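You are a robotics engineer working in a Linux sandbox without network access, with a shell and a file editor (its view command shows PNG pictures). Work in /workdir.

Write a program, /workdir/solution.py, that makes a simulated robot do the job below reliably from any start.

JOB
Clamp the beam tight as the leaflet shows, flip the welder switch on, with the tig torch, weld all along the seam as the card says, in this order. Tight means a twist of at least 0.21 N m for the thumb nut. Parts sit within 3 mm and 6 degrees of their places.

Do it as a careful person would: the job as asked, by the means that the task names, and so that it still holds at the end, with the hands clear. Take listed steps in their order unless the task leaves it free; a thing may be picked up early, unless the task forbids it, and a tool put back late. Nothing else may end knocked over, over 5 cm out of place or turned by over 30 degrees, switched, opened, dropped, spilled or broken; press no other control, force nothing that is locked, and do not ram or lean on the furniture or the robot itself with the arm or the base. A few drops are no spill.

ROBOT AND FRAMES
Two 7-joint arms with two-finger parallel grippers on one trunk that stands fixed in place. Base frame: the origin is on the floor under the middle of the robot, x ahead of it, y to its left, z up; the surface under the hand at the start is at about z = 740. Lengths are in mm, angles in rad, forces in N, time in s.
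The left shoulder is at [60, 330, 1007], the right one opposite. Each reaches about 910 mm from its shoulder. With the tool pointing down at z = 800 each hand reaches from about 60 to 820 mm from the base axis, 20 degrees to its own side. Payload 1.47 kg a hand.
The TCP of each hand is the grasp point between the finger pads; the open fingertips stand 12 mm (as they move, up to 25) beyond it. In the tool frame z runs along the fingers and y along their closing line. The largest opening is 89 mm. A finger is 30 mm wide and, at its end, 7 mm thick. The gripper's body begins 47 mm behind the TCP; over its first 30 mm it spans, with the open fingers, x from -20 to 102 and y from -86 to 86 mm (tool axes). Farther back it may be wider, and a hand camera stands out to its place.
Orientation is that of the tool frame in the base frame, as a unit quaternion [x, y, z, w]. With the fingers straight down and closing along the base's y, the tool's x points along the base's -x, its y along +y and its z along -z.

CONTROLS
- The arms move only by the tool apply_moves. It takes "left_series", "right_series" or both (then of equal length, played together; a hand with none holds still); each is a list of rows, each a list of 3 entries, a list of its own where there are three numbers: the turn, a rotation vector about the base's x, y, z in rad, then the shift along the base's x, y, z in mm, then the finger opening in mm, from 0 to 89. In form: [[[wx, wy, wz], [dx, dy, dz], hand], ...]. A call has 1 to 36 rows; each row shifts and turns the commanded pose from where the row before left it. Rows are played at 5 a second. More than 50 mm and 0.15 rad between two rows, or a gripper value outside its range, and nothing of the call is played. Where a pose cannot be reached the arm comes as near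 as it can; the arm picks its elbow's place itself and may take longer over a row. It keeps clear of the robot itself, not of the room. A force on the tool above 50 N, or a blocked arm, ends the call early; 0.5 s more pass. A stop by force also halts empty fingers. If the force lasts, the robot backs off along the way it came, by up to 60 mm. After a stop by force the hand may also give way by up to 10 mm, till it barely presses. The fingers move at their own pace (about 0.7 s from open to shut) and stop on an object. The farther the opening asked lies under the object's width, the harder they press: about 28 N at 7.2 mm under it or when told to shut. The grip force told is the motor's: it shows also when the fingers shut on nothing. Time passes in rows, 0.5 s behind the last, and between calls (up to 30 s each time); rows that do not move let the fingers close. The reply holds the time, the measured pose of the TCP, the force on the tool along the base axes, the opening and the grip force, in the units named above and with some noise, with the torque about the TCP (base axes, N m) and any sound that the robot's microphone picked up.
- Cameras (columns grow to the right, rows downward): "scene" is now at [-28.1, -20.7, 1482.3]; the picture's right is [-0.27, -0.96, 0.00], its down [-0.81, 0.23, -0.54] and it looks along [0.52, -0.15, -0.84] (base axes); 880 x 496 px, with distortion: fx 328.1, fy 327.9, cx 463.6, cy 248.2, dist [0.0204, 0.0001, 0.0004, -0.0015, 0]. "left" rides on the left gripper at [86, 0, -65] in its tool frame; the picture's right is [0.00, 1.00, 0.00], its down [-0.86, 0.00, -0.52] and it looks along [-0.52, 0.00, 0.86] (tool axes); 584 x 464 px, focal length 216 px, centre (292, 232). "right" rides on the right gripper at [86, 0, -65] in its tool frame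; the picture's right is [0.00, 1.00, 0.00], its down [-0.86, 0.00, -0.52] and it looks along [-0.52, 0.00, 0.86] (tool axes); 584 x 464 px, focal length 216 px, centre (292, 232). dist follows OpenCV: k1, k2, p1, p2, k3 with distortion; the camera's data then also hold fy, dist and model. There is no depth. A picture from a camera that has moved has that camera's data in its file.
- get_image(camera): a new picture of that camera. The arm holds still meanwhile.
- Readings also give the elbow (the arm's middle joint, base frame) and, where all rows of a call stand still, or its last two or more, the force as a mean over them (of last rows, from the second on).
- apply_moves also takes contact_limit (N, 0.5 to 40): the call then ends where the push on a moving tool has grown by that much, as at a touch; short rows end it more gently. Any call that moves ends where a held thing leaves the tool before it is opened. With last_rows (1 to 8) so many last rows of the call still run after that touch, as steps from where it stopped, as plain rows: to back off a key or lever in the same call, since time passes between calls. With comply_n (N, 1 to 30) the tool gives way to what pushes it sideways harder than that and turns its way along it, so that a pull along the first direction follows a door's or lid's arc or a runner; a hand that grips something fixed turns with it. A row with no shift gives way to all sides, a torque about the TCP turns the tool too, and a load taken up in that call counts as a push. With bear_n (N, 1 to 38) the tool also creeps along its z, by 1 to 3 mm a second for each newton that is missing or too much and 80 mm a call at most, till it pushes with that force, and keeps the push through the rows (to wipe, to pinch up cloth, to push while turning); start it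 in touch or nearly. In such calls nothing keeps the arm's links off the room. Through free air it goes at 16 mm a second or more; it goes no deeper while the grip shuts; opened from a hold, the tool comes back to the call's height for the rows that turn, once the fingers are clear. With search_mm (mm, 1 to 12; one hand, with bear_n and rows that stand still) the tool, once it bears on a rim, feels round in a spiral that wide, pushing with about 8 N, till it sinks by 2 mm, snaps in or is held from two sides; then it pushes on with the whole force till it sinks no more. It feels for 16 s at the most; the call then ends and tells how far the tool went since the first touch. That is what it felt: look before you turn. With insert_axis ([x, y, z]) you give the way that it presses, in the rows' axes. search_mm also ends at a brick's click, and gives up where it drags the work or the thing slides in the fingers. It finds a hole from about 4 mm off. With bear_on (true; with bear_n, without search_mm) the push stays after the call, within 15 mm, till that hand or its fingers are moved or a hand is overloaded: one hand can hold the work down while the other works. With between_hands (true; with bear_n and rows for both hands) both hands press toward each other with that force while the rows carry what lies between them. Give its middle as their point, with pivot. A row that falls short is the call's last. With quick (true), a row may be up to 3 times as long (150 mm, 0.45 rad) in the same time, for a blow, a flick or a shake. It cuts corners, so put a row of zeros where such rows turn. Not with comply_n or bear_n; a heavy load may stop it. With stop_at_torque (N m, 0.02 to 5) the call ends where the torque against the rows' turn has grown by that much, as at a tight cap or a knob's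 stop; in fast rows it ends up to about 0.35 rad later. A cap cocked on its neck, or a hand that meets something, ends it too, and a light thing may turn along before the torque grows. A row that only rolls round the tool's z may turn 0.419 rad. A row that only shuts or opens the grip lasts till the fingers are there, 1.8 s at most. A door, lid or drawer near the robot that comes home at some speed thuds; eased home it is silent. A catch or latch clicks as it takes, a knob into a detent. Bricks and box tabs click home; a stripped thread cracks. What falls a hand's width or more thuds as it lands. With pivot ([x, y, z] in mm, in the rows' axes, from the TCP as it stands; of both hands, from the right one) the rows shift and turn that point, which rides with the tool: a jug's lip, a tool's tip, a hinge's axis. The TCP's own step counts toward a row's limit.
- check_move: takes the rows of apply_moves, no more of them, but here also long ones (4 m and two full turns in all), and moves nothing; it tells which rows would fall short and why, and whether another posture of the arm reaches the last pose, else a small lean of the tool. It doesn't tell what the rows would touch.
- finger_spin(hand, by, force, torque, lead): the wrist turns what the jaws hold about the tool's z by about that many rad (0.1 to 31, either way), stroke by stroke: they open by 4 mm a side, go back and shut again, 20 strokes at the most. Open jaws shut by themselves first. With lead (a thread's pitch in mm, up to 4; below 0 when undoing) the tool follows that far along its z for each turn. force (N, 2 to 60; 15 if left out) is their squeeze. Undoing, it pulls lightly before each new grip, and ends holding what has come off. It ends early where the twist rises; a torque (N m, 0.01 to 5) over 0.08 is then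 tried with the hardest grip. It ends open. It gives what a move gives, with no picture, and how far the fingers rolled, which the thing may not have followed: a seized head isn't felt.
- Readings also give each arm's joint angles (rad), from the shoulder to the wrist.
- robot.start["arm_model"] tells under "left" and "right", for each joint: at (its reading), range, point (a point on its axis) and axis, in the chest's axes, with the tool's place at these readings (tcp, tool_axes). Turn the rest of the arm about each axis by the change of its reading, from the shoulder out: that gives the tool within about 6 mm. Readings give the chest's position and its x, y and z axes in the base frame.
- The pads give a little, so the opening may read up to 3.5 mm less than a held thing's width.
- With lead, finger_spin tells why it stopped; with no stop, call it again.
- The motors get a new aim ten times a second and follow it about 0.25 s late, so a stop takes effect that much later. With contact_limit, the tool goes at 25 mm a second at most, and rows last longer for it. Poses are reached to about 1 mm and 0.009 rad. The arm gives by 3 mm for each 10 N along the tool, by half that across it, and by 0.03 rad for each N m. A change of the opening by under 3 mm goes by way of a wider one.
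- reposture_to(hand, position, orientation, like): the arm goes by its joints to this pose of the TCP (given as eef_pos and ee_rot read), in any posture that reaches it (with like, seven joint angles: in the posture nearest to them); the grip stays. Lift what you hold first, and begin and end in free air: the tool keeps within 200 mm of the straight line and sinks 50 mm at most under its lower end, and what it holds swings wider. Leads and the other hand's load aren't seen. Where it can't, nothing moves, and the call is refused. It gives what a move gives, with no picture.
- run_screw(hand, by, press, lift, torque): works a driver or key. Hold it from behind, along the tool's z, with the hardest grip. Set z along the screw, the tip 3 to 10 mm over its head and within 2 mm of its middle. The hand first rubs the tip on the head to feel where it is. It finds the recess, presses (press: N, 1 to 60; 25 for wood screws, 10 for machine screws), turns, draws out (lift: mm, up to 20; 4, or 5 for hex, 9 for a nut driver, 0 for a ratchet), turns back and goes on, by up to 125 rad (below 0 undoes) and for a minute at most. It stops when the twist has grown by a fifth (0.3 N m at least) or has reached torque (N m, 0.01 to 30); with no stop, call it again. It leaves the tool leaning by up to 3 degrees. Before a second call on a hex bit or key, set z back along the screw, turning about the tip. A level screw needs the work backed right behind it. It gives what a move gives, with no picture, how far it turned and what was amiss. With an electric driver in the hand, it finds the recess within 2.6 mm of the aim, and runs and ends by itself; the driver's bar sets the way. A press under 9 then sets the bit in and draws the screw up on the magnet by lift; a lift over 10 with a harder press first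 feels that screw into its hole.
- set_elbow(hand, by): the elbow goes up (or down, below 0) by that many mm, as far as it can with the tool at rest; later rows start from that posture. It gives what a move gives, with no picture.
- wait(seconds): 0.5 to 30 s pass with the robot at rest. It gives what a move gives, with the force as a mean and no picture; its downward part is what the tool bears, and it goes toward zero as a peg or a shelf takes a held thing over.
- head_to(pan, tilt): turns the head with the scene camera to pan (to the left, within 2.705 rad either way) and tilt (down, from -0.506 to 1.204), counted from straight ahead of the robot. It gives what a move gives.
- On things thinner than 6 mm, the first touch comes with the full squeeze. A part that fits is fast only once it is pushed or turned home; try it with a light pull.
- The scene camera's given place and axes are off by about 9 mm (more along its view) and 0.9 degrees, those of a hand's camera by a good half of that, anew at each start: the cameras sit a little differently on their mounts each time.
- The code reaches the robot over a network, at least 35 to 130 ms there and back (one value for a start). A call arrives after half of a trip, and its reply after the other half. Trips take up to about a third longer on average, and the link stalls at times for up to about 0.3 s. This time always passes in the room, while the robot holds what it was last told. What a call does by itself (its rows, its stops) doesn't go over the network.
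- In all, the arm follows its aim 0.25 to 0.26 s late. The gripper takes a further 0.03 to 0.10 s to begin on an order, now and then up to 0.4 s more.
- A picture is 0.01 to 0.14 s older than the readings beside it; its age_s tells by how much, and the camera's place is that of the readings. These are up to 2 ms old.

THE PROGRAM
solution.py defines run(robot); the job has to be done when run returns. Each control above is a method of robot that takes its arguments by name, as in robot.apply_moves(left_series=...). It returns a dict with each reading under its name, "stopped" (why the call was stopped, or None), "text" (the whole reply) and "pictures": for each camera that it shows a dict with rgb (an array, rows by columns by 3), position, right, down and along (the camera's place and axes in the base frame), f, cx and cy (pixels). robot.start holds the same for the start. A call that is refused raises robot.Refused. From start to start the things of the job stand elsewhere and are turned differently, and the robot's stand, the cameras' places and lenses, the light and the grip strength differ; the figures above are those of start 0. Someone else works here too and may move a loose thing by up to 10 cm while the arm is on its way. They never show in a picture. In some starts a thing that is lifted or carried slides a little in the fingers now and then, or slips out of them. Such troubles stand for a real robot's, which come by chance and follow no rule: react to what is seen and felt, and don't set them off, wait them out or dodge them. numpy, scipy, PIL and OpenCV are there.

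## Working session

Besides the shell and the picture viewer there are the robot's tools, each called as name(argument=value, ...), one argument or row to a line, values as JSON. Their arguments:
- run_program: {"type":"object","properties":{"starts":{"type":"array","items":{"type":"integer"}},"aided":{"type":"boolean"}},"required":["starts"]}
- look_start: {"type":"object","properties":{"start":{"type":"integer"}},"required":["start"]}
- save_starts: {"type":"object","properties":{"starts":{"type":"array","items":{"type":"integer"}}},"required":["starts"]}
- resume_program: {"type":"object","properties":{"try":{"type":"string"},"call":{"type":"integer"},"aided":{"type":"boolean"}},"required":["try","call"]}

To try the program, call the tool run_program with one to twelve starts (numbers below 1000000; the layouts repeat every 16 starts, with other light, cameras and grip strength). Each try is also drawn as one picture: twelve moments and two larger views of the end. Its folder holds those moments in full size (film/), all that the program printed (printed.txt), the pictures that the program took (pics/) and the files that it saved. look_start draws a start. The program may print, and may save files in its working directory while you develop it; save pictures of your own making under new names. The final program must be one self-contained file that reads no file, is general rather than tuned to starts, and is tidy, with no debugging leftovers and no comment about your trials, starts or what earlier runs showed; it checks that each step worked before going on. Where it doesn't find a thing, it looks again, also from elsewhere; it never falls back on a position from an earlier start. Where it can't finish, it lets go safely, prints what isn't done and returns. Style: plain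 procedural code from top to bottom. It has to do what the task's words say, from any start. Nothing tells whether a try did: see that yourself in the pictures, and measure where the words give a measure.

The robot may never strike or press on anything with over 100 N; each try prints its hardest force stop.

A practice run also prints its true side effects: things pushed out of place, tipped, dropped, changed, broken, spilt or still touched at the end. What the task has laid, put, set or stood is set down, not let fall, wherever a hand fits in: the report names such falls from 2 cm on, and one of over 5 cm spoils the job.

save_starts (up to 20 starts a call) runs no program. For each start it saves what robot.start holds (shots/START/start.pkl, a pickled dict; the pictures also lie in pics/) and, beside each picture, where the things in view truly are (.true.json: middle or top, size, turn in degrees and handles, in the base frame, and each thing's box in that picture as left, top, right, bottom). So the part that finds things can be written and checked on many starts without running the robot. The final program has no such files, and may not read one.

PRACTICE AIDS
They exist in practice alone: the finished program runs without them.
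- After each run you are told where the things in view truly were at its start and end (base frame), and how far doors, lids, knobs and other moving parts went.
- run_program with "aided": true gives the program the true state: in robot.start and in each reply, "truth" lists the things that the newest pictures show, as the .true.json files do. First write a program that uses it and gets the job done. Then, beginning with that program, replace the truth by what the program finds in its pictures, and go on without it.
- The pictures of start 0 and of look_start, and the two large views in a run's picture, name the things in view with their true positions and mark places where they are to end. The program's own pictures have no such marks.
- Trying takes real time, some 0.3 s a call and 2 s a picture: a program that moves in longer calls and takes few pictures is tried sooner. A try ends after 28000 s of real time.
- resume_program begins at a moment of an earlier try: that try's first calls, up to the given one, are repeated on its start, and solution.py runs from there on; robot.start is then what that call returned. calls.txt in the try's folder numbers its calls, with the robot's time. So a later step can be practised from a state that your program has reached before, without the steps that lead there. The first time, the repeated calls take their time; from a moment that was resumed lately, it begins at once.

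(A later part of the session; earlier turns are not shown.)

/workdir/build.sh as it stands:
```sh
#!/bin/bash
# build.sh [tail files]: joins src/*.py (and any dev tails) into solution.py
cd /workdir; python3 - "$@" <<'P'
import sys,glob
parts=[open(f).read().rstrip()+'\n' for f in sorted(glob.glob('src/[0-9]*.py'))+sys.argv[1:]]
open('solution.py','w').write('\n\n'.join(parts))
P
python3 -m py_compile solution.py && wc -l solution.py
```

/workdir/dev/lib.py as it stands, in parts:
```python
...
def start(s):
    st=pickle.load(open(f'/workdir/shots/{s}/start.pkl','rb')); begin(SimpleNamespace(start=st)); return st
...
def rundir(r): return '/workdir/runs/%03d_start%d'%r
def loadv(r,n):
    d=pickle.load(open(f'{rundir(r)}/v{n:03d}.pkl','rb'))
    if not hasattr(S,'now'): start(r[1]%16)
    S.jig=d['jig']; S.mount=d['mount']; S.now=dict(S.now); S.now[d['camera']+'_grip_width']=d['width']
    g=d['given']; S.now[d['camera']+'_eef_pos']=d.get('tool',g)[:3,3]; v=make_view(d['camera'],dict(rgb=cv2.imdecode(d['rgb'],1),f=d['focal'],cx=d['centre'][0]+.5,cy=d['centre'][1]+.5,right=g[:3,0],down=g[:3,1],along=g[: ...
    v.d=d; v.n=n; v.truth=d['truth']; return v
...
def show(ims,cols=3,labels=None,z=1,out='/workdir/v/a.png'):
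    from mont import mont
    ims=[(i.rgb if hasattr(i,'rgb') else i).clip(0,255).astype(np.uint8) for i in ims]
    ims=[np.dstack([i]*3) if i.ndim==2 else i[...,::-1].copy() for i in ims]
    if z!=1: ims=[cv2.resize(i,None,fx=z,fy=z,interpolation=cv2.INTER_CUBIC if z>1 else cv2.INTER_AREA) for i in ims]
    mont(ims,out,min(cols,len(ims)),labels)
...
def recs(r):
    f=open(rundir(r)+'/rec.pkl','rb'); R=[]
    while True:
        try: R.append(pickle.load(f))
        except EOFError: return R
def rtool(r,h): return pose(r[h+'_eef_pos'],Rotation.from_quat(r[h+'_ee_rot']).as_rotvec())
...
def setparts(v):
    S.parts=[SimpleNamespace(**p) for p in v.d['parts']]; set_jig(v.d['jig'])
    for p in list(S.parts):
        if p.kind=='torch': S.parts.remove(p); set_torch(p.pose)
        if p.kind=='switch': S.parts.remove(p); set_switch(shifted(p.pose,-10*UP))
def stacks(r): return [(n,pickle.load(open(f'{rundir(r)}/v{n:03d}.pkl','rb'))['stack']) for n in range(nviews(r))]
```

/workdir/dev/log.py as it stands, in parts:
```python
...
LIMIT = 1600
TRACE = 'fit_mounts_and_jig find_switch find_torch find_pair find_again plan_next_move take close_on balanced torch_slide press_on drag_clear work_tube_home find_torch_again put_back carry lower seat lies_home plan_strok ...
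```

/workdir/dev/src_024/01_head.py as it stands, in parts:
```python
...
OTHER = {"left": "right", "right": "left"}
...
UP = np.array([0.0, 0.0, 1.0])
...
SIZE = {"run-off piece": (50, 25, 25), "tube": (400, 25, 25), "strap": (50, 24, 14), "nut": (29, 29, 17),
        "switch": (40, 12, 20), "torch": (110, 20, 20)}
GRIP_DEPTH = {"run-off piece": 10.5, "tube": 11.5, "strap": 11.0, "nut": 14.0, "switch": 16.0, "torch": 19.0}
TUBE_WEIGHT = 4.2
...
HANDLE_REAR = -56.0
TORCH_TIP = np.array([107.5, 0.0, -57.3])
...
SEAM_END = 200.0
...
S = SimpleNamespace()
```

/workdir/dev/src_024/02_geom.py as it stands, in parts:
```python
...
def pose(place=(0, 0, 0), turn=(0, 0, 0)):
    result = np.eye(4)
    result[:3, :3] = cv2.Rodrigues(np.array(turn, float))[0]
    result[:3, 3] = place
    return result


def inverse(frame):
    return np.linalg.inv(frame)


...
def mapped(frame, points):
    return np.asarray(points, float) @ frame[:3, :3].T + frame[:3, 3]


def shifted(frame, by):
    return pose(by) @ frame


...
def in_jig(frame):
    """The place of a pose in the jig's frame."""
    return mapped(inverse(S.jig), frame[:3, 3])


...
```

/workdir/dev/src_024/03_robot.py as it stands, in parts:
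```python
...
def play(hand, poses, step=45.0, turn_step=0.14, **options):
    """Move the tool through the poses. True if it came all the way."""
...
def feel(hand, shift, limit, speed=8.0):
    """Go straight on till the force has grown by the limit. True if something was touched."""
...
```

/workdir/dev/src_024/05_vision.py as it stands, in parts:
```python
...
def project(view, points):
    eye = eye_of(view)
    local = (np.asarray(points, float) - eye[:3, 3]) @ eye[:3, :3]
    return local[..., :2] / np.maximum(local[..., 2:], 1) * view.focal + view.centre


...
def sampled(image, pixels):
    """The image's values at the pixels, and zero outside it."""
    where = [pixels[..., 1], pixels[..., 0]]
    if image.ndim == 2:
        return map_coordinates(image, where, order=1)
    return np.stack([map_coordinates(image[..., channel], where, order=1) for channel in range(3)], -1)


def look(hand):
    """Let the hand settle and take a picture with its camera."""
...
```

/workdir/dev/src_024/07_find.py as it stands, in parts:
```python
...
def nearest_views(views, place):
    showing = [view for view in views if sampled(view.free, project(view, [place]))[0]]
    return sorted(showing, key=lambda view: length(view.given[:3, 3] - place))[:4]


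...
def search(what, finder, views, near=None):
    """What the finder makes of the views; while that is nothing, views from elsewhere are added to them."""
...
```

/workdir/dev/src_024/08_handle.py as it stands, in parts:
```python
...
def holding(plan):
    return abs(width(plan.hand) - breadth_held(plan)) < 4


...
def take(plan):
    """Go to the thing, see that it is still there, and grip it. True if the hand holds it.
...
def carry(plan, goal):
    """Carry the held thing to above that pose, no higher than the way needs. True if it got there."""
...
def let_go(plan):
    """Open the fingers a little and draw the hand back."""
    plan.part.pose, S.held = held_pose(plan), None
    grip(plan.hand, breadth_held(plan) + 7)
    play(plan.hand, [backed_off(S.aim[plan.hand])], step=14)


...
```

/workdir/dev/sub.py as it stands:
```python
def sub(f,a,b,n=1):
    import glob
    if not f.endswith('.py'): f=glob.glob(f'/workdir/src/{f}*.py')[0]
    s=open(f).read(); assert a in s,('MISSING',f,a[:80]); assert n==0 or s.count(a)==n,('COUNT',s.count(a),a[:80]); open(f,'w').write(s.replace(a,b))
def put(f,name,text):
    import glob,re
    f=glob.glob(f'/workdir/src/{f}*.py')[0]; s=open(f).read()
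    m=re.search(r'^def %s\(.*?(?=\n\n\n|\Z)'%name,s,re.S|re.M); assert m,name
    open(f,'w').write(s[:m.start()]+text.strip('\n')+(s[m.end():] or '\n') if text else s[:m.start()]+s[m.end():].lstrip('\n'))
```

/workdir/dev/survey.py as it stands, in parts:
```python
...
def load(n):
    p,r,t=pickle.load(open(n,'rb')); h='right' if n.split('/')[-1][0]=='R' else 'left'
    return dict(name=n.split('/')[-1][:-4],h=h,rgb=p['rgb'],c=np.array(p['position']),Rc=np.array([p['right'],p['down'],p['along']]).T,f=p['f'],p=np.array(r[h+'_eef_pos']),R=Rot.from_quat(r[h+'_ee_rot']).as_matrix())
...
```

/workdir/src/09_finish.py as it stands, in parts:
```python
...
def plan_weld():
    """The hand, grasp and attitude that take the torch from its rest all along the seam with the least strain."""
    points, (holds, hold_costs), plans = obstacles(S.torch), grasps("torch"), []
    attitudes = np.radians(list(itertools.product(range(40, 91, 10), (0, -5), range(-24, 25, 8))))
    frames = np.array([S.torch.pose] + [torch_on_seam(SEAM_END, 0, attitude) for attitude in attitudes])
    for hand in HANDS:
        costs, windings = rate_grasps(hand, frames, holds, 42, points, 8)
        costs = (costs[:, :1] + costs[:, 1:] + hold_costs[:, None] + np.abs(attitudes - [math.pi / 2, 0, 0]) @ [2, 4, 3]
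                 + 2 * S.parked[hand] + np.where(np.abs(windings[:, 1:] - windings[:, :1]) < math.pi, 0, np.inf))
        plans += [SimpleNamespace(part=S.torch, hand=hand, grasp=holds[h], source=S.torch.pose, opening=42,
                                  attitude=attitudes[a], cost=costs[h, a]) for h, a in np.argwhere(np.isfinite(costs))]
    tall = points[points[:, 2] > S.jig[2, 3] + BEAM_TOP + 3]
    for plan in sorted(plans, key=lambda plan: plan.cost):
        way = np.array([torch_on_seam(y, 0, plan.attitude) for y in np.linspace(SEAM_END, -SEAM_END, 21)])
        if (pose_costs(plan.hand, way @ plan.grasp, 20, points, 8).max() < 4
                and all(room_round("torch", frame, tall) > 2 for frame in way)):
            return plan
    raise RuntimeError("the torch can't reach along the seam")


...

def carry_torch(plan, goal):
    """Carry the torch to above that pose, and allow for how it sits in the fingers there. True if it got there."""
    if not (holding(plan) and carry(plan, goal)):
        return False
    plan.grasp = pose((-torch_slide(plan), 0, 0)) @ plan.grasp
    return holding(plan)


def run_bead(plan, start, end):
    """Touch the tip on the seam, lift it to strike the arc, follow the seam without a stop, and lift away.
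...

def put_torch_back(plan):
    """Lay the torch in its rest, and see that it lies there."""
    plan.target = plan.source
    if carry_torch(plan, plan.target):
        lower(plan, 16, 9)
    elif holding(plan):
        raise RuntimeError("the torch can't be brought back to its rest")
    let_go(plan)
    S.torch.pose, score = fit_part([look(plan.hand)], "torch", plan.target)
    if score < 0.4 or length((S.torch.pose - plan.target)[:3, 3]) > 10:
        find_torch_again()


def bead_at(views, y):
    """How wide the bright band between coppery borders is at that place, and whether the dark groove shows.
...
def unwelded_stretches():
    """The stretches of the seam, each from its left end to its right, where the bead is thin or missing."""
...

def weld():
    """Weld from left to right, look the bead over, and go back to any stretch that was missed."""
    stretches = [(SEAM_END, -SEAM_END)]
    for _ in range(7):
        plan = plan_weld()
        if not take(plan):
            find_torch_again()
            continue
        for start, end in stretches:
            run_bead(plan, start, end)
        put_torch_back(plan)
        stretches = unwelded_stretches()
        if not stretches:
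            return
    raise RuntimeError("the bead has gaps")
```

```bash
cd /workdir/dev; cat > t20.py <<'E'
from lib import *
r=eval(sys.argv[1]); st=stacks(r)
N=[(n,s) for n,s in st if ('torch_slide' in s or 'put_torch_back' in s)]
first=N[0][0]
N=[(n,s) for n,s in st if n>=first-1 and 'unwelded_stretches' not in s][:12]
V=[loadv(r,n) for n,s in N]
show(V,4,[f'{n} {s[-1] if s else ""}' for n,s in N],z=0.8)
E
python3 t20.py '(25,221)'; grep -i torch ../runs/025_start221/*.txt | grep -v log.txt | head
```

```text
(no output)
```

View /workdir/v/a.png

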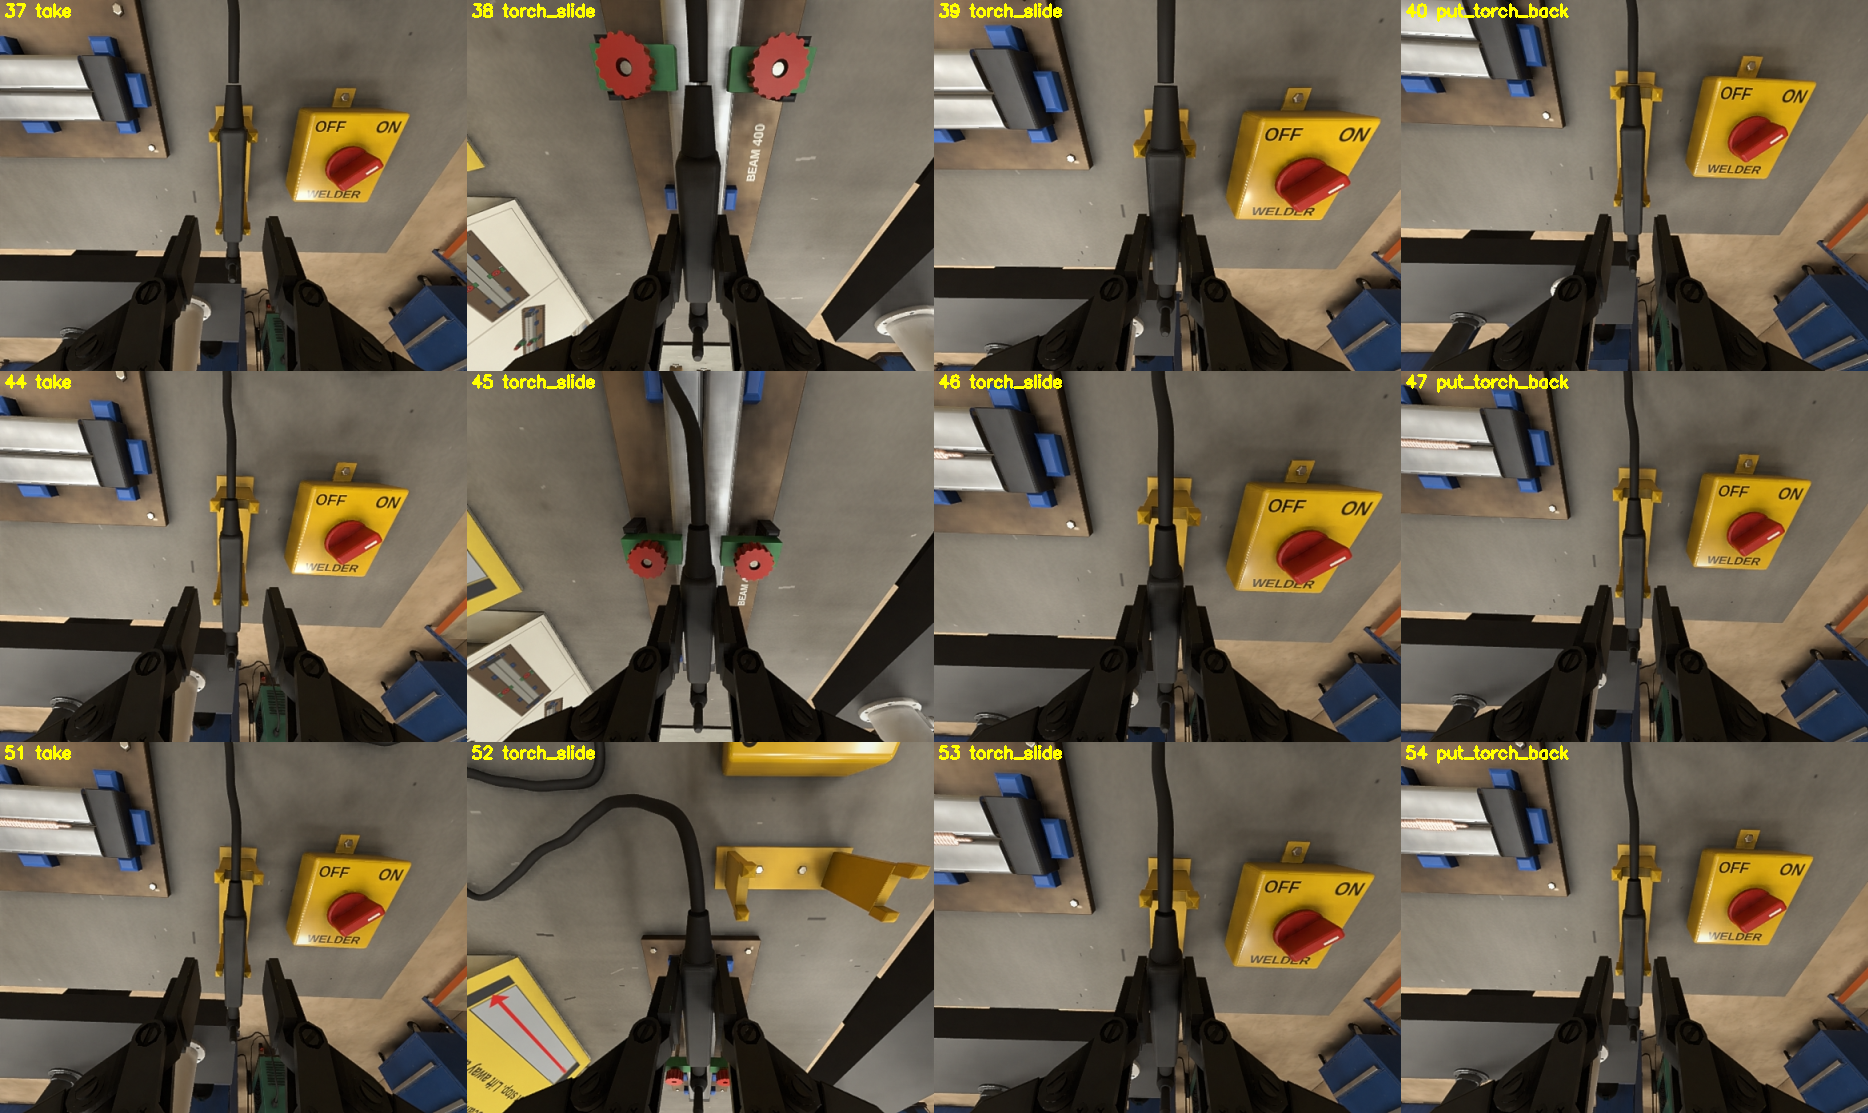

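```bash
cd /workdir/dev; cat > t21.py <<'E'
from lib import *
ims=[];L=[]
for r in [(25,221),(25,337),(24,214),(25,347)]:
    N=[n for n,s in stacks(r) if 'torch_slide' in s][:4]
    if r[1]==221: N=N[:2]
    for n in N:
        v=loadv(r,n); ims.append(255*(v.rgb[60:464,252:332]/255)**0.6); L.append(f'{r[1]} {n}')
show(ims,len(ims),L,z=2)
E
python3 t21.py; cd ..; for d in runs/016_* runs/024_* runs/025_*; do echo -n "$d: "; awk '/switch_heading/{f=1} f' $d/log.txt | grep -E "torch_slide|CONTACT" | sed -E 's/.*torch_slide.*-> *([-0-9.]+).*/s\1/; s/.* at \[ *([-0-9.]+) +([-0-9.]+) +([-0-9.]+) *\].*/z\3/' | head -12 | tr '\n' ' '; echo; done
```

```text
runs/016_start100: s1.25 z110.6 s0.00 z93.9 
runs/016_start101: s-0.75 z107.8 s0.25 z92. 
runs/016_start102: s0.00 z108.8 s0.50 z92.4 
runs/016_start103: s0.00 z107.3 s0.25 z90.8 
runs/016_start104: s-2.00 z113.1 s0.00 z97.3 
runs/016_start105: s-1.00 z108.1 s0.75 z91.4 
runs/016_start106: s-2.25 z114.4 s0.00 z96.9 
runs/016_start107: s1.00 z101.2 s-0.50 z95.6 
runs/016_start108: s1.25 z102.7 s0.00 z94.2 
runs/016_start109: s1.50 z107.9 s-0.25 z91.5 
runs/016_start110: s-0.50 z108.4 s0.25 z92.3 
runs/016_start111: s-0.75 z109.3 s-1.75 z98.3 s0.75 z108.3 s-2.50 z100.4 z98.7 s8.50 z107.4 s-0.75 
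runs/024_start208: s-0.25 z108.7 s0.25 z92.7 
runs/024_start209: s0.00 z107. s0.00 z92. 
runs/024_start210: s1.50 z107.6 s0.25 z90.7 
runs/024_start211: s2.00 z106.5 s-0.50 z95.9 
runs/024_start212: s0.75 z110.1 s-0.25 z94. 
runs/024_start213: s-1.00 z107.3 s0.25 z91.7 
runs/024_start214: s-1.75 z108.9 s-1.50 z97.9 s1.75 z111.5 s-0.75 z94.8 s4.75 z108.7 s-0.50 z92.2 
runs/024_start215: s0.25 z109.4 s0.50 z91.8 
runs/024_start216: s-0.25 z108.1 s0.25 z91.8 
runs/024_start217: s-1.50 z111. s0.00 z94.9 
runs/024_start218: s0.50 z108.1 s-2.50 z99. 
runs/024_start219: s2.00 z102.9 s-2.25 z96.7 
runs/025_start220: s0.00 z104.2 s0.25 z94.5 
runs/025_start221: s0.25 z108.3 s-3.75 z104.8 z103.9 z103.9 z103. s-1.50 z114.7 s-5.25 z97. s5.50 
runs/025_start222: s-0.75 z107.9 s0.25 z91.7 
runs/025_start223: s0.25 z107.8 s-1.75 z99.2 
runs/025_start332: s0.75 z103.7 s0.00 z94.4 
runs/025_start333: s0.75 z106.9 s0.25 z91.3 
runs/025_start334: s0.50 z107.7 s0.50 z91.7 
runs/025_start335: s-2.50 z114.6 s0.00 z99.8 
runs/025_start337: s0.00 z108.6 s-2.00 z100. s1.25 z111.3 s-3.75 z105.4 z103.5 z102.8 z103.2 s-6.75 
runs/025_start339: s1.00 z104.2 s-0.50 z95.6 
runs/025_start344: s-0.50 z108. s0.00 z92.3 
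runs/025_start347: s0.25 z103.3 s-5.25 z101.4 
```

View /workdir/v/a.png

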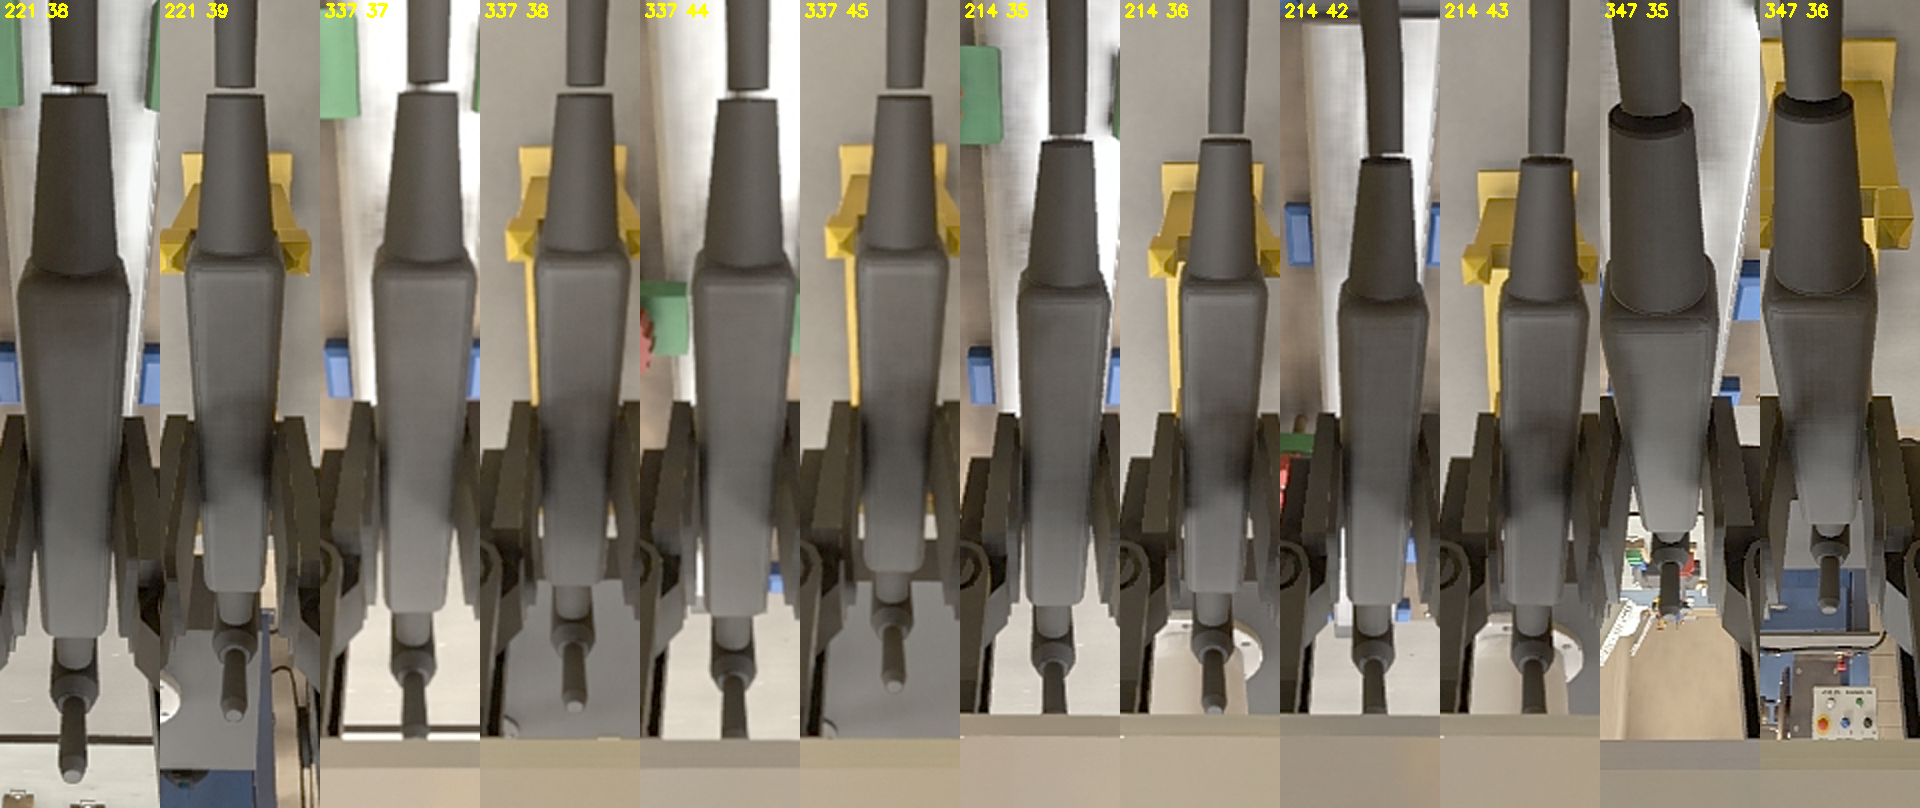

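```bash
cd /workdir/dev; cat > t22.py <<'E'
from lib import *
import os
data=[]
for d in sorted(glob.glob('/workdir/runs/016_start*')+glob.glob('/workdir/runs/02[45]_start*')):
    if not os.path.isdir(d): continue
    b=os.path.basename(d); r=(int(b[:3]),int(b.split('start')[1]))
    R=recs(r)
    for n,s in stacks(r):
        if 'torch_slide' not in s: continue
        v=loadv(r,n); t=v.d['time']
        i=max(k for k,x in enumerate(R) if x['r']['time']<=t)
        j=i
        while R[j-1]['held']: j-=1
        g0=R[j]['held'][2]; h=R[j]['held'][1]
        c=next(x for x in R[i:] if x['r']['stopped'])
        T=rtool(c['r'],h)@inverse(g0)
        back='put_torch_back' in s
        z=in_jig(T)[2]-76 if back else in_jig(T@pose(TORCH_TIP))[2]-37
        data.append((r,n,g0,back,z))
pickle.dump(data,open('torchviews.pkl','wb')); print(len(data))
E
python3 t22.py
cat > t23.py <<'E'
from lib import *
def torch_slide(view, grasp):
    held, across = view.tool @ inverse(grasp), np.arange(-14, 14.1, 0.1)
    def rise(lines, blur):
        return gaussian_filter1d(np.log(sampled(view.rgb, project(view, mapped(held, lines))).max(2) + 20).mean(1), blur, order=1, mode="nearest")
    slope = rise([[(x, y, 8) for x in range(-50, -27, 2)] for y in across], 3)
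    breadth = across[(slope * (across > 5)).argmax()] - across[(slope * (across < -5)).argmin()]
    sag = (mapped(inverse(held), view.given[:3, 3])[2] - 8) * (SIZE["torch"][1] / breadth - 1)
    slides = np.arange(-13, 15, 0.25)
    lines = [[(HANDLE_REAR + slide, y, 9 - sag) for y in range(-4, 5)] for slide in slides]
    return slides[rise(lines, 4).argmax()], sag
last=None
for r,n,g,back,z in pickle.load(open('torchviews.pkl','rb')):
    v=loadv(r,n); s,sag=torch_slide(v,g)
    if r!=last: print('\n',r,'p%.0f'%np.degrees(np.arcsin(g[0,2])),end=' '); last=r
    print('| %s s%.1f sag%.1f z%.1f'%('B' if back else 'W',s,sag,z),end=' ')
E
python3 t23.py
```

```text
106

 (16, 100) p10 | W s3.0 sag3.1 z-2.4 | B s2.8 sag2.5 z-0.2 
 (16, 101) p0 | W s1.8 sag5.5 z-2.6 | B s1.5 sag5.1 z0.1 
 (16, 102) p0 | W s1.5 sag4.2 z-1.6 | B s1.8 sag3.8 z0.5 
 (16, 103) p0 | W s0.5 sag2.3 z-2.9 | B s0.8 sag1.9 z-1.1 
 (16, 104) p0 | W s1.0 sag9.0 z3.2 | B s0.5 sag7.7 z5.4 
 (16, 105) p0 | W s0.2 sag3.8 z-2.4 | B s0.5 sag3.4 z-0.5 
 (16, 106) p0 | W s1.8 sag10.4 z4.8 | B s1.5 sag9.5 z5.0 
 (16, 107) p20 | W s4.2 sag3.3 z-2.5 | B s3.5 sag2.8 z0.1 
 (16, 108) p10 | W s4.0 sag3.8 z-2.5 | B s3.8 sag3.4 z0.0 
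 (16, 109) p0 | W s1.8 sag3.0 z-2.0 | B s1.8 sag2.6 z-0.4 
 (16, 110) p0 | W s1.2 sag4.2 z-1.5 | B s1.5 sag4.7 z0.4 
 (16, 111) p0 | W s0.2 sag3.8 z-1.1 | B s0.8 sag10.4 z6.4 | W s1.8 sag3.8 z-2.2 | B s2.0 sag11.4 z8.5 | W s9.8 sag3.0 z-2.7 | B s10.5 sag5.9 z4.7 
 (24, 208) p0 | W s1.2 sag4.7 z-1.4 | B s1.5 sag4.7 z0.8 
 (24, 209) p0 | W s0.8 sag3.0 z-3.2 | B s1.0 sag3.4 z0.1 
 (24, 210) p0 | W s2.8 sag3.4 z-2.9 | B s2.2 sag2.6 z-1.2 
 (24, 211) p20 | W s6.0 sag3.8 z-0.6 | B s5.2 sag3.3 z0.3 
 (24, 212) p10 | W s3.8 sag4.5 z-2.5 | B s3.5 sag4.5 z-0.2 
 (24, 213) p0 | W s0.0 sag3.0 z-3.4 | B s0.0 sag2.6 z-0.2 
 (24, 214) p0 | W s0.8 sag5.9 z-1.3 | B s0.8 sag9.5 z6.0 | W s4.8 sag6.8 z1.1 | B s4.0 sag6.3 z2.9 | W s6.5 sag4.2 z-1.7 | B s6.2 sag3.8 z0.3 | W s0.5 sag7.2 z0.3 | B s0.0 sag14.9 z11.9 
 (24, 215) p0 | W s1.8 sag4.7 z-1.1 | B s2.0 sag4.2 z-0.1 
 (24, 216) p0 | W s0.8 sag3.4 z-2.6 | B s0.8 sag3.0 z-0.1 
 (24, 217) p0 | W s1.5 sag7.7 z0.9 | B s1.2 sag6.8 z3.0 
 (24, 218) p0 | W s1.5 sag3.4 z-2.3 | B s1.5 sag10.4 z7.1 
 (24, 219) p20 | W s4.5 sag4.0 z-0.9 | B s4.0 sag3.8 z1.2 
 (25, 220) p10 | W s3.2 sag4.5 z-1.8 | B s3.0 sag4.1 z0.3 
 (25, 221) p0 | W s1.5 sag3.4 z-2.5 | B s2.2 sag16.0 z12.9 | W s-13.0 sag58.5 z4.5 | B s13.5 sag58.5 z5.1 | W s10.0 sag70.1 z-4.1 | B s-8.0 sag63.4 z-0.6 | W s7.8 sag68.7 z-3.6 | B s-3.0 sag63.4 z4.1 | W s12.2 sag68.7 z-2.6 | B s-7.0 sag70.1 z0.2 | W s4.5 sag68.7 z-4.1 | B s-7.2 sag71.5 z-1.0 | W s14.8 sag71.5 z-3.4 | B s-8.2 sag62.1 z0.2 
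 (25, 222) p0 | W s1.0 sag5.5 z-2.5 | B s0.8 sag4.2 z-0.2 
 (25, 223) p0 | W s2.2 sag5.5 z-2.3 | B s2.2 sag11.4 z7.3 
 (25, 332) p10 | W s3.2 sag3.4 z-1.5 | B s3.0 sag3.1 z0.2 
 (25, 333) p0 | W s1.5 sag3.0 z-3.0 | B s1.5 sag2.6 z-0.6 
 (25, 334) p0 | W s1.8 sag3.4 z-2.4 | B s1.8 sag3.0 z-0.2 
 (25, 335) p0 | W s2.5 sag12.9 z5.0 | B s2.0 sag11.9 z7.9 
 (25, 337) p0 | W s1.5 sag4.2 z-1.9 | B s2.0 sag11.9 z8.1 | W s2.5 sag3.8 z1.8 | B s2.8 sag14.9 z13.5 | W s1.2 sag27.0 z-2.0 | B s-4.2 sag8.6 z1.9 | W s-6.0 sag50.7 z-2.9 | B s9.5 sag52.8 z12.0 | W s5.2 sag51.7 z5.2 | B s10.8 sag51.7 z4.5 | W s-7.0 sag51.7 z-4.7 | B s8.0 sag28.4 z16.1 | W s-2.0 sag55.0 z-4.0 | B s-11.8 sag58.5 z-1.5 
 (25, 339) p20 | W s-2.8 sag-3.0 z-2.5 | B s4.5 sag3.3 z0.1 
 (25, 344) p0 | W s0.5 sag3.4 z-1.8 | B s0.5 sag3.4 z0.4 
 (25, 347) p20 | W s4.2 sag4.5 z0.1 | B s3.2 sag8.2 z5.8 
```

```bash
cd /workdir/dev; cat > t23.py <<'E'
from lib import *
def brightening(view, frame, lines):
    shade = np.median(sampled(view.rgb, project(view, mapped(frame, lines))).max(2), 1)
    return gaussian_filter1d(np.sqrt(shade), 4, order=1, mode="nearest")
def torch_slide(view, grasp):
    held, across = view.tool @ inverse(grasp), np.arange(5, 13, 0.1)
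    breadth = sum(across[brightening(view, held, [[(x, side * y, 6) for x in range(-52, -27, 2)] for y in across]).argmax()] for side in (-1, 1))
    sag = (mapped(inverse(held), view.given[:3, 3])[2] - 6) * (SIZE["torch"][1] / breadth - 1)
    slides = np.arange(-13, 15, 0.25)
    lines = [[(HANDLE_REAR + slide, y, 9 - sag) for y in range(-4, 5)] for slide in slides]
    return slides[brightening(view, held, lines).argmax()], sag
last=None
for r,n,g,back,z in pickle.load(open('torchviews.pkl','rb')):
    if r[1] in (221,337) and n>46: continue
    v=loadv(r,n); s,sag=torch_slide(v,g)
    if r!=last: print('\n',r,'p%.0f'%np.degrees(np.arcsin(g[0,2])),end=' '); last=r
    print('| %s s%.1f sag%.1f e%.1f'%('B' if back else 'W',s,sag,sag-z-(0 if back else 2.2)),end=' ')
E
python3 t23.py
```

```text
 (16, 100) p10 | W s1.8 sag0.9 e1.1 | B s1.5 sag0.6 e0.9 
 (16, 101) p0 | W s0.5 sag2.7 e3.1 | B s0.5 sag2.7 e2.6 
 (16, 102) p0 | W s0.5 sag1.9 e1.3 | B s1.0 sag1.9 e1.4 
 (16, 103) p0 | W s-0.2 sag0.0 e0.7 | B s-0.2 sag-0.4 e0.8 
 (16, 104) p0 | W s0.0 sag6.1 e0.7 | B s0.0 sag5.6 e0.3 
 (16, 105) p0 | W s-0.5 sag1.5 e1.8 | B s0.0 sag1.5 e2.1 
 (16, 106) p0 | W s0.5 sag7.0 e-0.0 | B s0.5 sag7.0 e2.0 
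 (16, 107) p20 | W s1.2 sag0.5 e0.7 | B s1.0 sag0.5 e0.4 
 (16, 108) p10 | W s1.8 sag0.9 e1.2 | B s1.8 sag0.9 e0.9 
 (16, 109) p0 | W s1.0 sag0.8 e0.6 | B s1.0 sag0.4 e0.8 
 (16, 110) p0 | W s0.2 sag1.9 e1.2 | B s0.5 sag2.3 e1.9 
 (16, 111) p0 | W s-0.2 sag1.9 e0.8 | B s0.0 sag8.3 e1.9 | W s1.0 sag1.5 e1.6 | B s1.5 sag9.7 e1.3 | W s9.0 sag1.1 e1.6 | B s9.2 sag3.5 e-1.1 
 (24, 208) p0 | W s0.5 sag2.3 e1.5 | B s0.8 sag2.3 e1.5 
 (24, 209) p0 | W s0.0 sag0.4 e1.4 | B s0.2 sag1.1 e1.1 
 (24, 210) p0 | W s1.5 sag0.8 e1.5 | B s1.5 sag0.4 e1.6 
 (24, 211) p20 | W s2.8 sag0.7 e-0.9 | B s2.0 sag0.5 e0.1 
 (24, 212) p10 | W s2.2 sag2.2 e2.6 | B s1.5 sag1.6 e1.7 
 (24, 213) p0 | W s-0.8 sag1.1 e2.3 | B s-0.8 sag0.4 e0.6 
 (24, 214) p0 | W s-0.2 sag3.5 e2.7 | B s0.0 sag7.9 e1.9 | W s3.5 sag4.4 e1.0 | B s3.0 sag4.4 e1.5 | W s5.0 sag1.1 e0.6 | B s5.0 sag1.5 e1.3 | W s-0.5 sag5.2 e2.7 | B s-0.8 sag12.7 e0.8 
 (24, 215) p0 | W s0.5 sag1.5 e0.5 | B s1.0 sag1.5 e1.7 
 (24, 216) p0 | W s0.0 sag1.1 e1.5 | B s0.0 sag1.1 e1.3 
 (24, 217) p0 | W s0.2 sag4.8 e1.7 | B s0.2 sag4.4 e1.4 
 (24, 218) p0 | W s0.8 sag0.8 e0.8 | B s0.8 sag7.9 e0.8 
 (24, 219) p20 | W s1.0 sag0.9 e-0.4 | B s1.0 sag1.2 e0.0 
 (25, 220) p10 | W s1.0 sag1.6 e1.2 | B s1.0 sag1.2 e0.9 
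 (25, 221) p0 | W s0.2 sag0.4 e0.7 | B s1.5 sag13.7 e0.9 | W s-12.2 sag45.9 e39.2 | B s-12.8 sag42.1 e37.1 
 (25, 222) p0 | W s0.2 sag3.1 e3.4 | B s0.0 sag1.9 e2.1 
 (25, 223) p0 | W s1.2 sag2.7 e2.8 | B s1.5 sag8.8 e1.5 
 (25, 332) p10 | W s1.8 sag1.2 e0.6 | B s1.5 sag1.2 e1.0 
 (25, 333) p0 | W s0.8 sag0.8 e1.6 | B s0.8 sag0.4 e1.0 
 (25, 334) p0 | W s0.5 sag0.4 e0.5 | B s0.8 sag0.4 e0.6 
 (25, 335) p0 | W s1.5 sag10.2 e3.0 | B s1.2 sag9.7 e1.9 
 (25, 337) p0 | W s-0.5 sag-0.7 e-1.0 | B s1.2 sag9.3 e1.2 | W s1.2 sag1.1 e-2.9 | B s1.8 sag12.2 e-1.3 
 (25, 339) p20 | W s1.8 sag0.7 e1.0 | B s1.2 sag0.5 e0.4 
 (25, 344) p0 | W s-0.2 sag1.1 e0.7 | B s-0.2 sag1.1 e0.8 
 (25, 347) p20 | W s0.8 sag1.4 e-0.9 | B s0.5 sag5.6 e-0.2 
```

```bash
cd /workdir/dev; cat sub.py; sed -i 's/side \* y, 6)/side * y, 7.5)/; s/\[2\] - 6)/[2] - 7.5)/' t23.py; python3 t23.py | grep -o 'e-\?[0-9.]\+' | tr -d e | python3 -c "
import sys,numpy as np
a=np.array([float(x) for x in sys.stdin]); a=a[abs(a)<10]; print(a.mean(),a.std(),a.min(),a.max())"
cat > t24.py <<'E'
from lib import *
for r in [(24,s) for s in range(208,220)]+[(25,s) for s in (220,221,222,223,332,339,347)]:
    n=[n for n,s in stacks(r) if 'torch_slide' in s][0]-1
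    start(r[1]%16); v=loadv(r,n); setparts(v)
    R=[x for x in recs(r) if x['r']['time']<=v.d['time']][-1]; S.now=R['r']; S.chest=np.array(R['r']['chest position'])
    S.parked={v.camera:False,OTHER[v.camera]:True}
    out=[]
    for depth in (19,25):
        GRIP_DEPTH['torch']=depth; p=plan_weld(); out.append('%s %.2f %s p%.0f'%(p.hand,p.cost,np.degrees(p.attitude).round(),np.degrees(np.arcsin(p.grasp[0,2]))))
    print(r,*out,sep=' | ',flush=True)
E
python3 t24.py
```

```text
def sub(f,a,b,n=1):
    import glob
    if not f.endswith('.py'): f=glob.glob(f'/workdir/src/{f}*.py')[0]
    s=open(f).read(); assert a in s,('MISSING',f,a[:80]); assert n==0 or s.count(a)==n,('COUNT',s.count(a),a[:80]); open(f,'w').write(s.replace(a,b))
def put(f,name,text):
    import glob,re
    f=glob.glob(f'/workdir/src/{f}*.py')[0]; s=open(f).read()
    m=re.search(r'^def %s\(.*?(?=\n\n\n|\Z)'%name,s,re.S|re.M); assert m,name
    open(f,'w').write(s[:m.start()]+text.strip('\n')+(s[m.end():] or '\n') if text else s[:m.start()]+s[m.end():].lstrip('\n'))
2.5464285714285717 1.0094136002286331 -1.4 5.1
(24, 208) | right 0.05 [90.  0.  0.] p0 | right 0.05 [90.  0.  0.] p0
(24, 209) | left 0.05 [90.  0.  0.] p0 | left 0.05 [90.  0.  0.] p0
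(24, 210) | right 0.05 [90.  0.  0.] p0 | right 0.05 [90.  0.  0.] p0
(24, 211) | right 2.06 [ 90.   0. -24.] p20 | right 2.07 [ 90.   0. -24.] p20
(24, 212) | right 0.49 [90.  0.  0.] p10 | right 0.48 [90.  0.  0.] p10
(24, 213) | right 0.23 [90.  0.  0.] p0 | right 0.23 [90.  0.  0.] p0
(24, 214) | right 0.14 [90.  0.  0.] p0 | right 0.14 [90.  0.  0.] p0
(24, 215) | right 0.05 [90.  0.  0.] p0 | right 0.05 [90.  0.  0.] p0
(24, 216) | right 0.05 [90.  0.  0.] p0 | right 0.05 [90.  0.  0.] p0
(24, 217) | right 0.21 [90.  0.  0.] p0 | right 0.19 [90.  0.  0.] p0
(24, 218) | right 0.23 [90.  0.  0.] p0 | right 0.23 [90.  0.  0.] p0
(24, 219) | right 1.11 [90. -5.  0.] p20 | right 1.11 [90. -5.  0.] p20
(25, 220) | right 3.87 [ 90.   0. -24.] p10 | right 4.05 [ 90.   0. -24.] p10
(25, 221) | right 0.05 [90.  0.  0.] p0 | right 0.05 [90.  0.  0.] p0
(25, 222) | right 0.14 [90.  0.  0.] p0 | right 0.14 [90.  0.  0.] p0
(25, 223) | right 0.05 [90.  0.  0.] p0 | right 0.05 [90.  0.  0.] p0
(25, 332) | right 3.85 [ 90.   0. -24.] p10 | right 4.03 [ 90.   0. -24.] p10
(25, 339) | right 2.06 [ 90.   0. -24.] p20 | right 2.07 [ 90.   0. -24.] p20
(25, 347) | right 1.11 [90. -5.  0.] p20 | right 1.11 [90.  0.  0.] p20
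```

```bash
cd /workdir/dev; cat > t25.py <<'E'
from lib import *
rows=[];L=[]
def strip(V,y0,y1):
    y,x=np.meshgrid(np.arange(y0,y1,-0.15),np.arange(9,-9,-0.15)); P=mapped(S.jig,np.stack([x,y,0*x+37],-1))
    v=nearest_views(V,P[40,P.shape[1]//2])[0]; im=sampled(v.rgb,project(v,P)); im[:8,::67]=0; im[:20,200]=(255,0,0); return im
for r in eval(sys.argv[1]):
    V=[loadv(r,n) for n,s in stacks(r) if 'unwelded_stretches' in s]
    U=[l.split('->')[1].strip() for l in open(rundir(r)+'/log.txt') if 'unwelded_stretches' in l]
    for k,u in enumerate(U[:-1][:3]):
        y=float(u.strip('[] ').split()[0])
        for j in (k,k+1):
            rows.append(strip(V[3*j:3*j+3],y+30,y-30)); L.append(f'{r[1]} {j} {y}')
            print(r,j,y,np.array([bead_at(V[3*j:3*j+3],q)[0] for q in np.arange(y+15,y-16,-2)]).round(1))
show(rows,4,L)
E
python3 t25.py '[(16,111),(24,214),(25,221),(25,337)]'
```

```text
(16, 111) 0 150.0 [3.9 3.9 3.9 3.9 3.6 3.6 3.6 3.9 3.3 2.7 2.7 2.4 2.1 1.8 0.3 0. ]
(16, 111) 1 150.0 [6.6 6.6 6.9 6.9 6.9 6.9 6.9 7.2 7.5 7.8 7.8 7.8 7.5 7.5 7.5 6.9]
(16, 111) 1 -80.0 [6.9 6.9 6.6 6.6 6.9 6.9 6.9 6.3 4.5 3.  2.4 2.4 2.1 1.5 0.  0. ]
(16, 111) 2 -80.0 [7.2 6.9 6.9 7.2 6.9 6.9 7.2 7.8 8.1 8.4 8.7 8.7 8.1 7.8 7.2 6.9]
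(24, 214) 0 20.0 [3.6 3.6 3.9 3.6 3.3 3.3 3.6 3.3 2.4 1.8 1.8 1.8 1.5 0.3 0.  0. ]
(24, 214) 1 20.0 [6.9 6.6 6.6 6.6 6.6 6.6 6.6 2.7 3.  6.9 6.9 6.9 6.9 6.9 6.6 6.3]
(24, 214) 1 70.0 [6.9 6.9 6.6 6.6 6.6 6.6 6.9 6.9 7.2 2.1 2.1 2.1 2.1 2.1 6.3 6.3]
(24, 214) 2 70.0 [7.2 7.2 7.2 7.2 6.9 6.9 7.5 7.5 8.1 2.1 7.8 7.8 7.8 3.  2.7 2.7]
(24, 214) 2 60.0 [6.9 7.5 7.5 8.1 2.1 7.8 7.8 7.8 3.  2.7 2.7 7.2 7.2 6.9 6.6 6.3]
(24, 214) 3 60.0 [7.5 7.5 8.1 8.4 8.4 8.7 8.7 8.7 8.7 8.7 8.7 8.7 8.4 7.8 6.9 6.9]
(25, 221) 0 120.0 [4.2 4.2 4.2 4.2 4.2 3.9 3.9 3.3 3.  2.1 1.8 1.8 1.8 1.2 0.3 0. ]
(25, 221) 1 120.0 [9.  9.  9.  9.  8.7 8.7 8.7 8.4 8.4 8.1 8.1 8.1 7.5 7.2 6.9 6.9]
(25, 221) 1 -170.0 [7.5 7.5 7.5 7.5 7.5 7.5 7.2 6.9 4.8 3.9 3.9 3.9 3.6 2.4 0.  0. ]
(25, 221) 2 -170.0 [9.  9.  9.  9.  8.7 8.7 8.7 8.4 7.2 4.2 3.  3.3 3.  2.7 0.3 0. ]
(25, 221) 2 -170.0 [9.  9.  9.  9.  8.7 8.7 8.7 8.4 7.2 4.2 3.  3.3 3.  2.7 0.3 0. ]
(25, 221) 3 -170.0 [9.  9.  9.  8.7 8.7 8.7 8.7 8.1 7.8 7.2 6.9 6.9 6.9 5.4 1.8 0. ]
(25, 337) 0 120.0 [5.1 4.8 4.8 4.8 4.5 4.5 4.5 3.9 3.3 3.  2.1 2.4 2.1 0.9 0.  0. ]
(25, 337) 1 120.0 [3.  3.  3.  2.7 2.7 2.7 2.7 2.7 2.7 2.7 7.8 7.8 2.7 2.7 2.7 2.7]
(25, 337) 1 0.0 [2.7 2.7 2.7 2.7 2.7 1.8 1.5 1.2 0.9 1.8 0.  0.  0.  0.  0.  0. ]
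(25, 337) 2 0.0 [2.1 2.1 1.8 2.1 2.1 2.4 2.1 2.4 2.4 2.4 2.4 2.4 2.4 2.1 2.1 2.1]
(25, 337) 2 -180.0 [2.7 2.4 2.7 3.  3.6 3.6 3.6 3.  2.7 1.8 0.3 0.  0.  0.6 0.6 0.6]
(25, 337) 3 -180.0 [8.1 8.1 7.2 3.  5.7 3.6 3.6 3.6 3.  1.8 0.  0.  0.  0.3 0.3 0.3]
```

View /workdir/v/a.png

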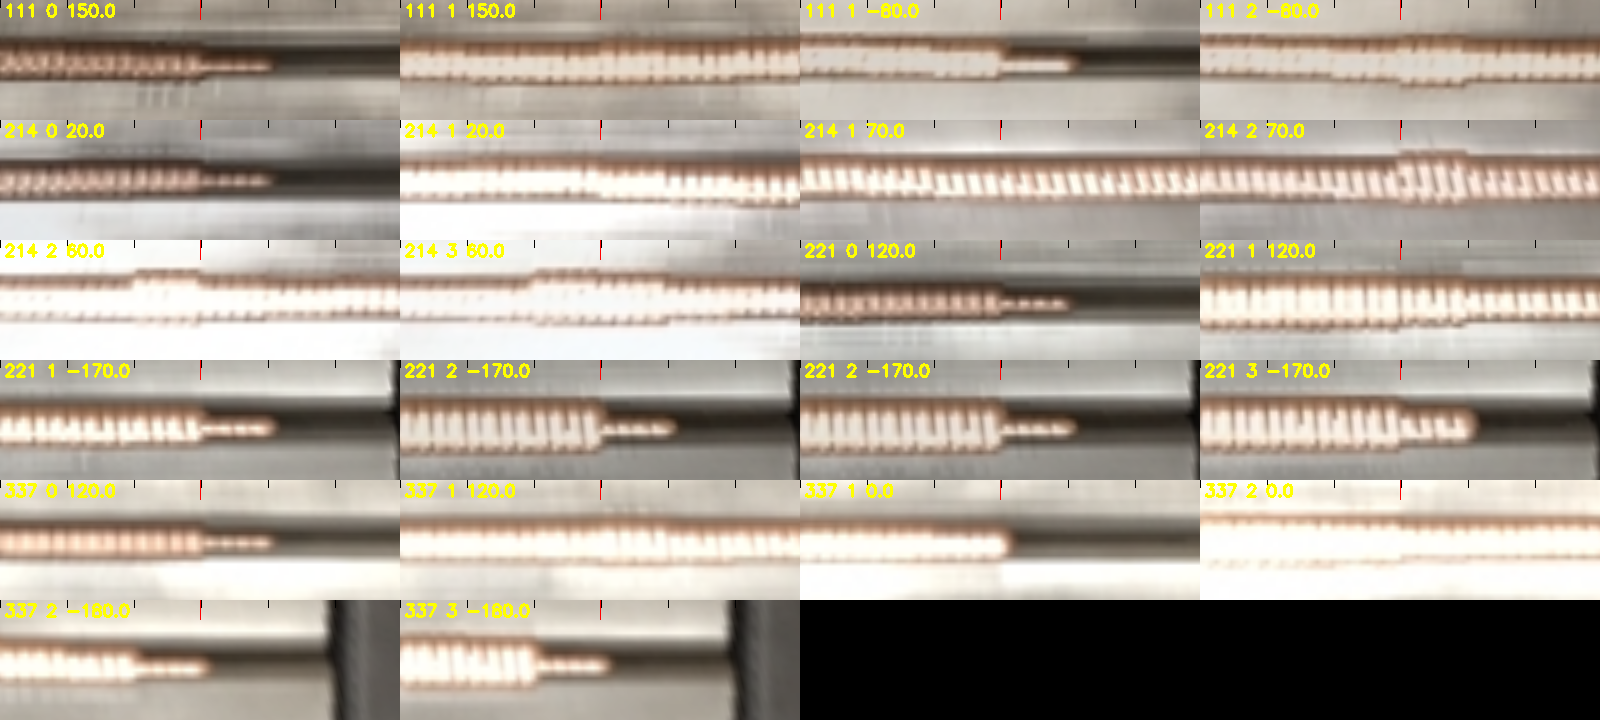

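```bash
cd /workdir/dev; cat > e30.py <<'E'
from sub import *
sub('01','"torch": 19.0','"torch": 25.0')
put('09','torch_slide','''
def first_bright_line(view, frame, lines):
    """Which of the lines, given in that frame, lies where the picture goes from dark to bright."""
    shade = np.median(sampled(view.rgb, project(view, mapped(frame, lines))).max(2), 1)
    return gaussian_filter1d(np.sqrt(shade), 4, order=1, mode="nearest").argmax()


def torch_slide(view, grasp):
    """How far the held torch has slid forward, by its handle's rear edge, and down, by how broad that looks."""
    held, halves, slides = view.tool @ inverse(grasp), np.arange(5, 13, 0.1), np.arange(-13, 15, 0.25)
    sides = np.array([[(x, y, 5) for x in range(-52, -33, 2)] for y in halves])
    breadth = sum(halves[first_bright_line(view, held, sides * [1, side, 1])] for side in (-1, 1))
    sag = (mapped(inverse(held), view.given[:3, 3])[2] - 5) * (SIZE["torch"][1] / breadth - 1)
    rears = [[(HANDLE_REAR + slide, y, 9 - sag) for y in range(-4, 5)] for slide in slides]
    return np.array([slides[first_bright_line(view, held, rears)], 0, -sag])


def torch_in_hand(plan):
    """See how the torch sits in the fingers, and allow for it. True if they still hold it."""
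    slide = torch_slide(look(plan.hand), plan.first_grasp)
    if -GRIP_DEPTH["torch"] < slide[2] < 3:
        plan.grasp = pose(-slide) @ plan.first_grasp
    return holding(plan)
''')
put('09','carry_torch','''
def carry_torch(plan, goal):
    return torch_in_hand(plan) and carry(plan, goal) and torch_in_hand(plan)
''')
sub('09','''            return plan
    raise RuntimeError("the torch can't reach''','''            plan.first_grasp = plan.grasp
            return plan
    raise RuntimeError("the torch can't reach''')
put('09','find_torch_again','')
put('09','put_torch_back','''
def put_torch_back(plan):
    """Feel the torch straight down into its rest, where it was taken, and let it go."""
    if carry_torch(plan, plan.source):
        play(plan.hand, [shifted(plan.source @ plan.grasp, 18 * UP)], step=5, contact_limit=6)
        feel(plan.hand, -30 * UP, 6, speed=10)
    elif holding(plan):
        raise RuntimeError("the torch can't be brought back to its rest")
    let_go(plan)
''')
put('09','weld','''
def weld():
    """Weld from left to right, look the bead over, and go back to any stretch that was missed."""
    stretches, beside_rest = [(SEAM_END, -SEAM_END)], S.torch.pose[:3, 3] + 150 * S.jig[:3, 1]
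    for _ in range(10):
        plan = plan_weld()
        if take(plan):
            for start, end in stretches:
                run_bead(plan, start, end)
            put_torch_back(plan)
        S.torch.pose = search("the torch in its rest", find_torch, [], beside_rest)
        stretches = unwelded_stretches()
        if not stretches:
            return
    raise RuntimeError("the bead has gaps")
''')
E
python3 e30.py; sed -i 's/find_torch_again //' log.py; cd ..; ./build.sh dev/log.py
```

```text
1757 solution.py
```

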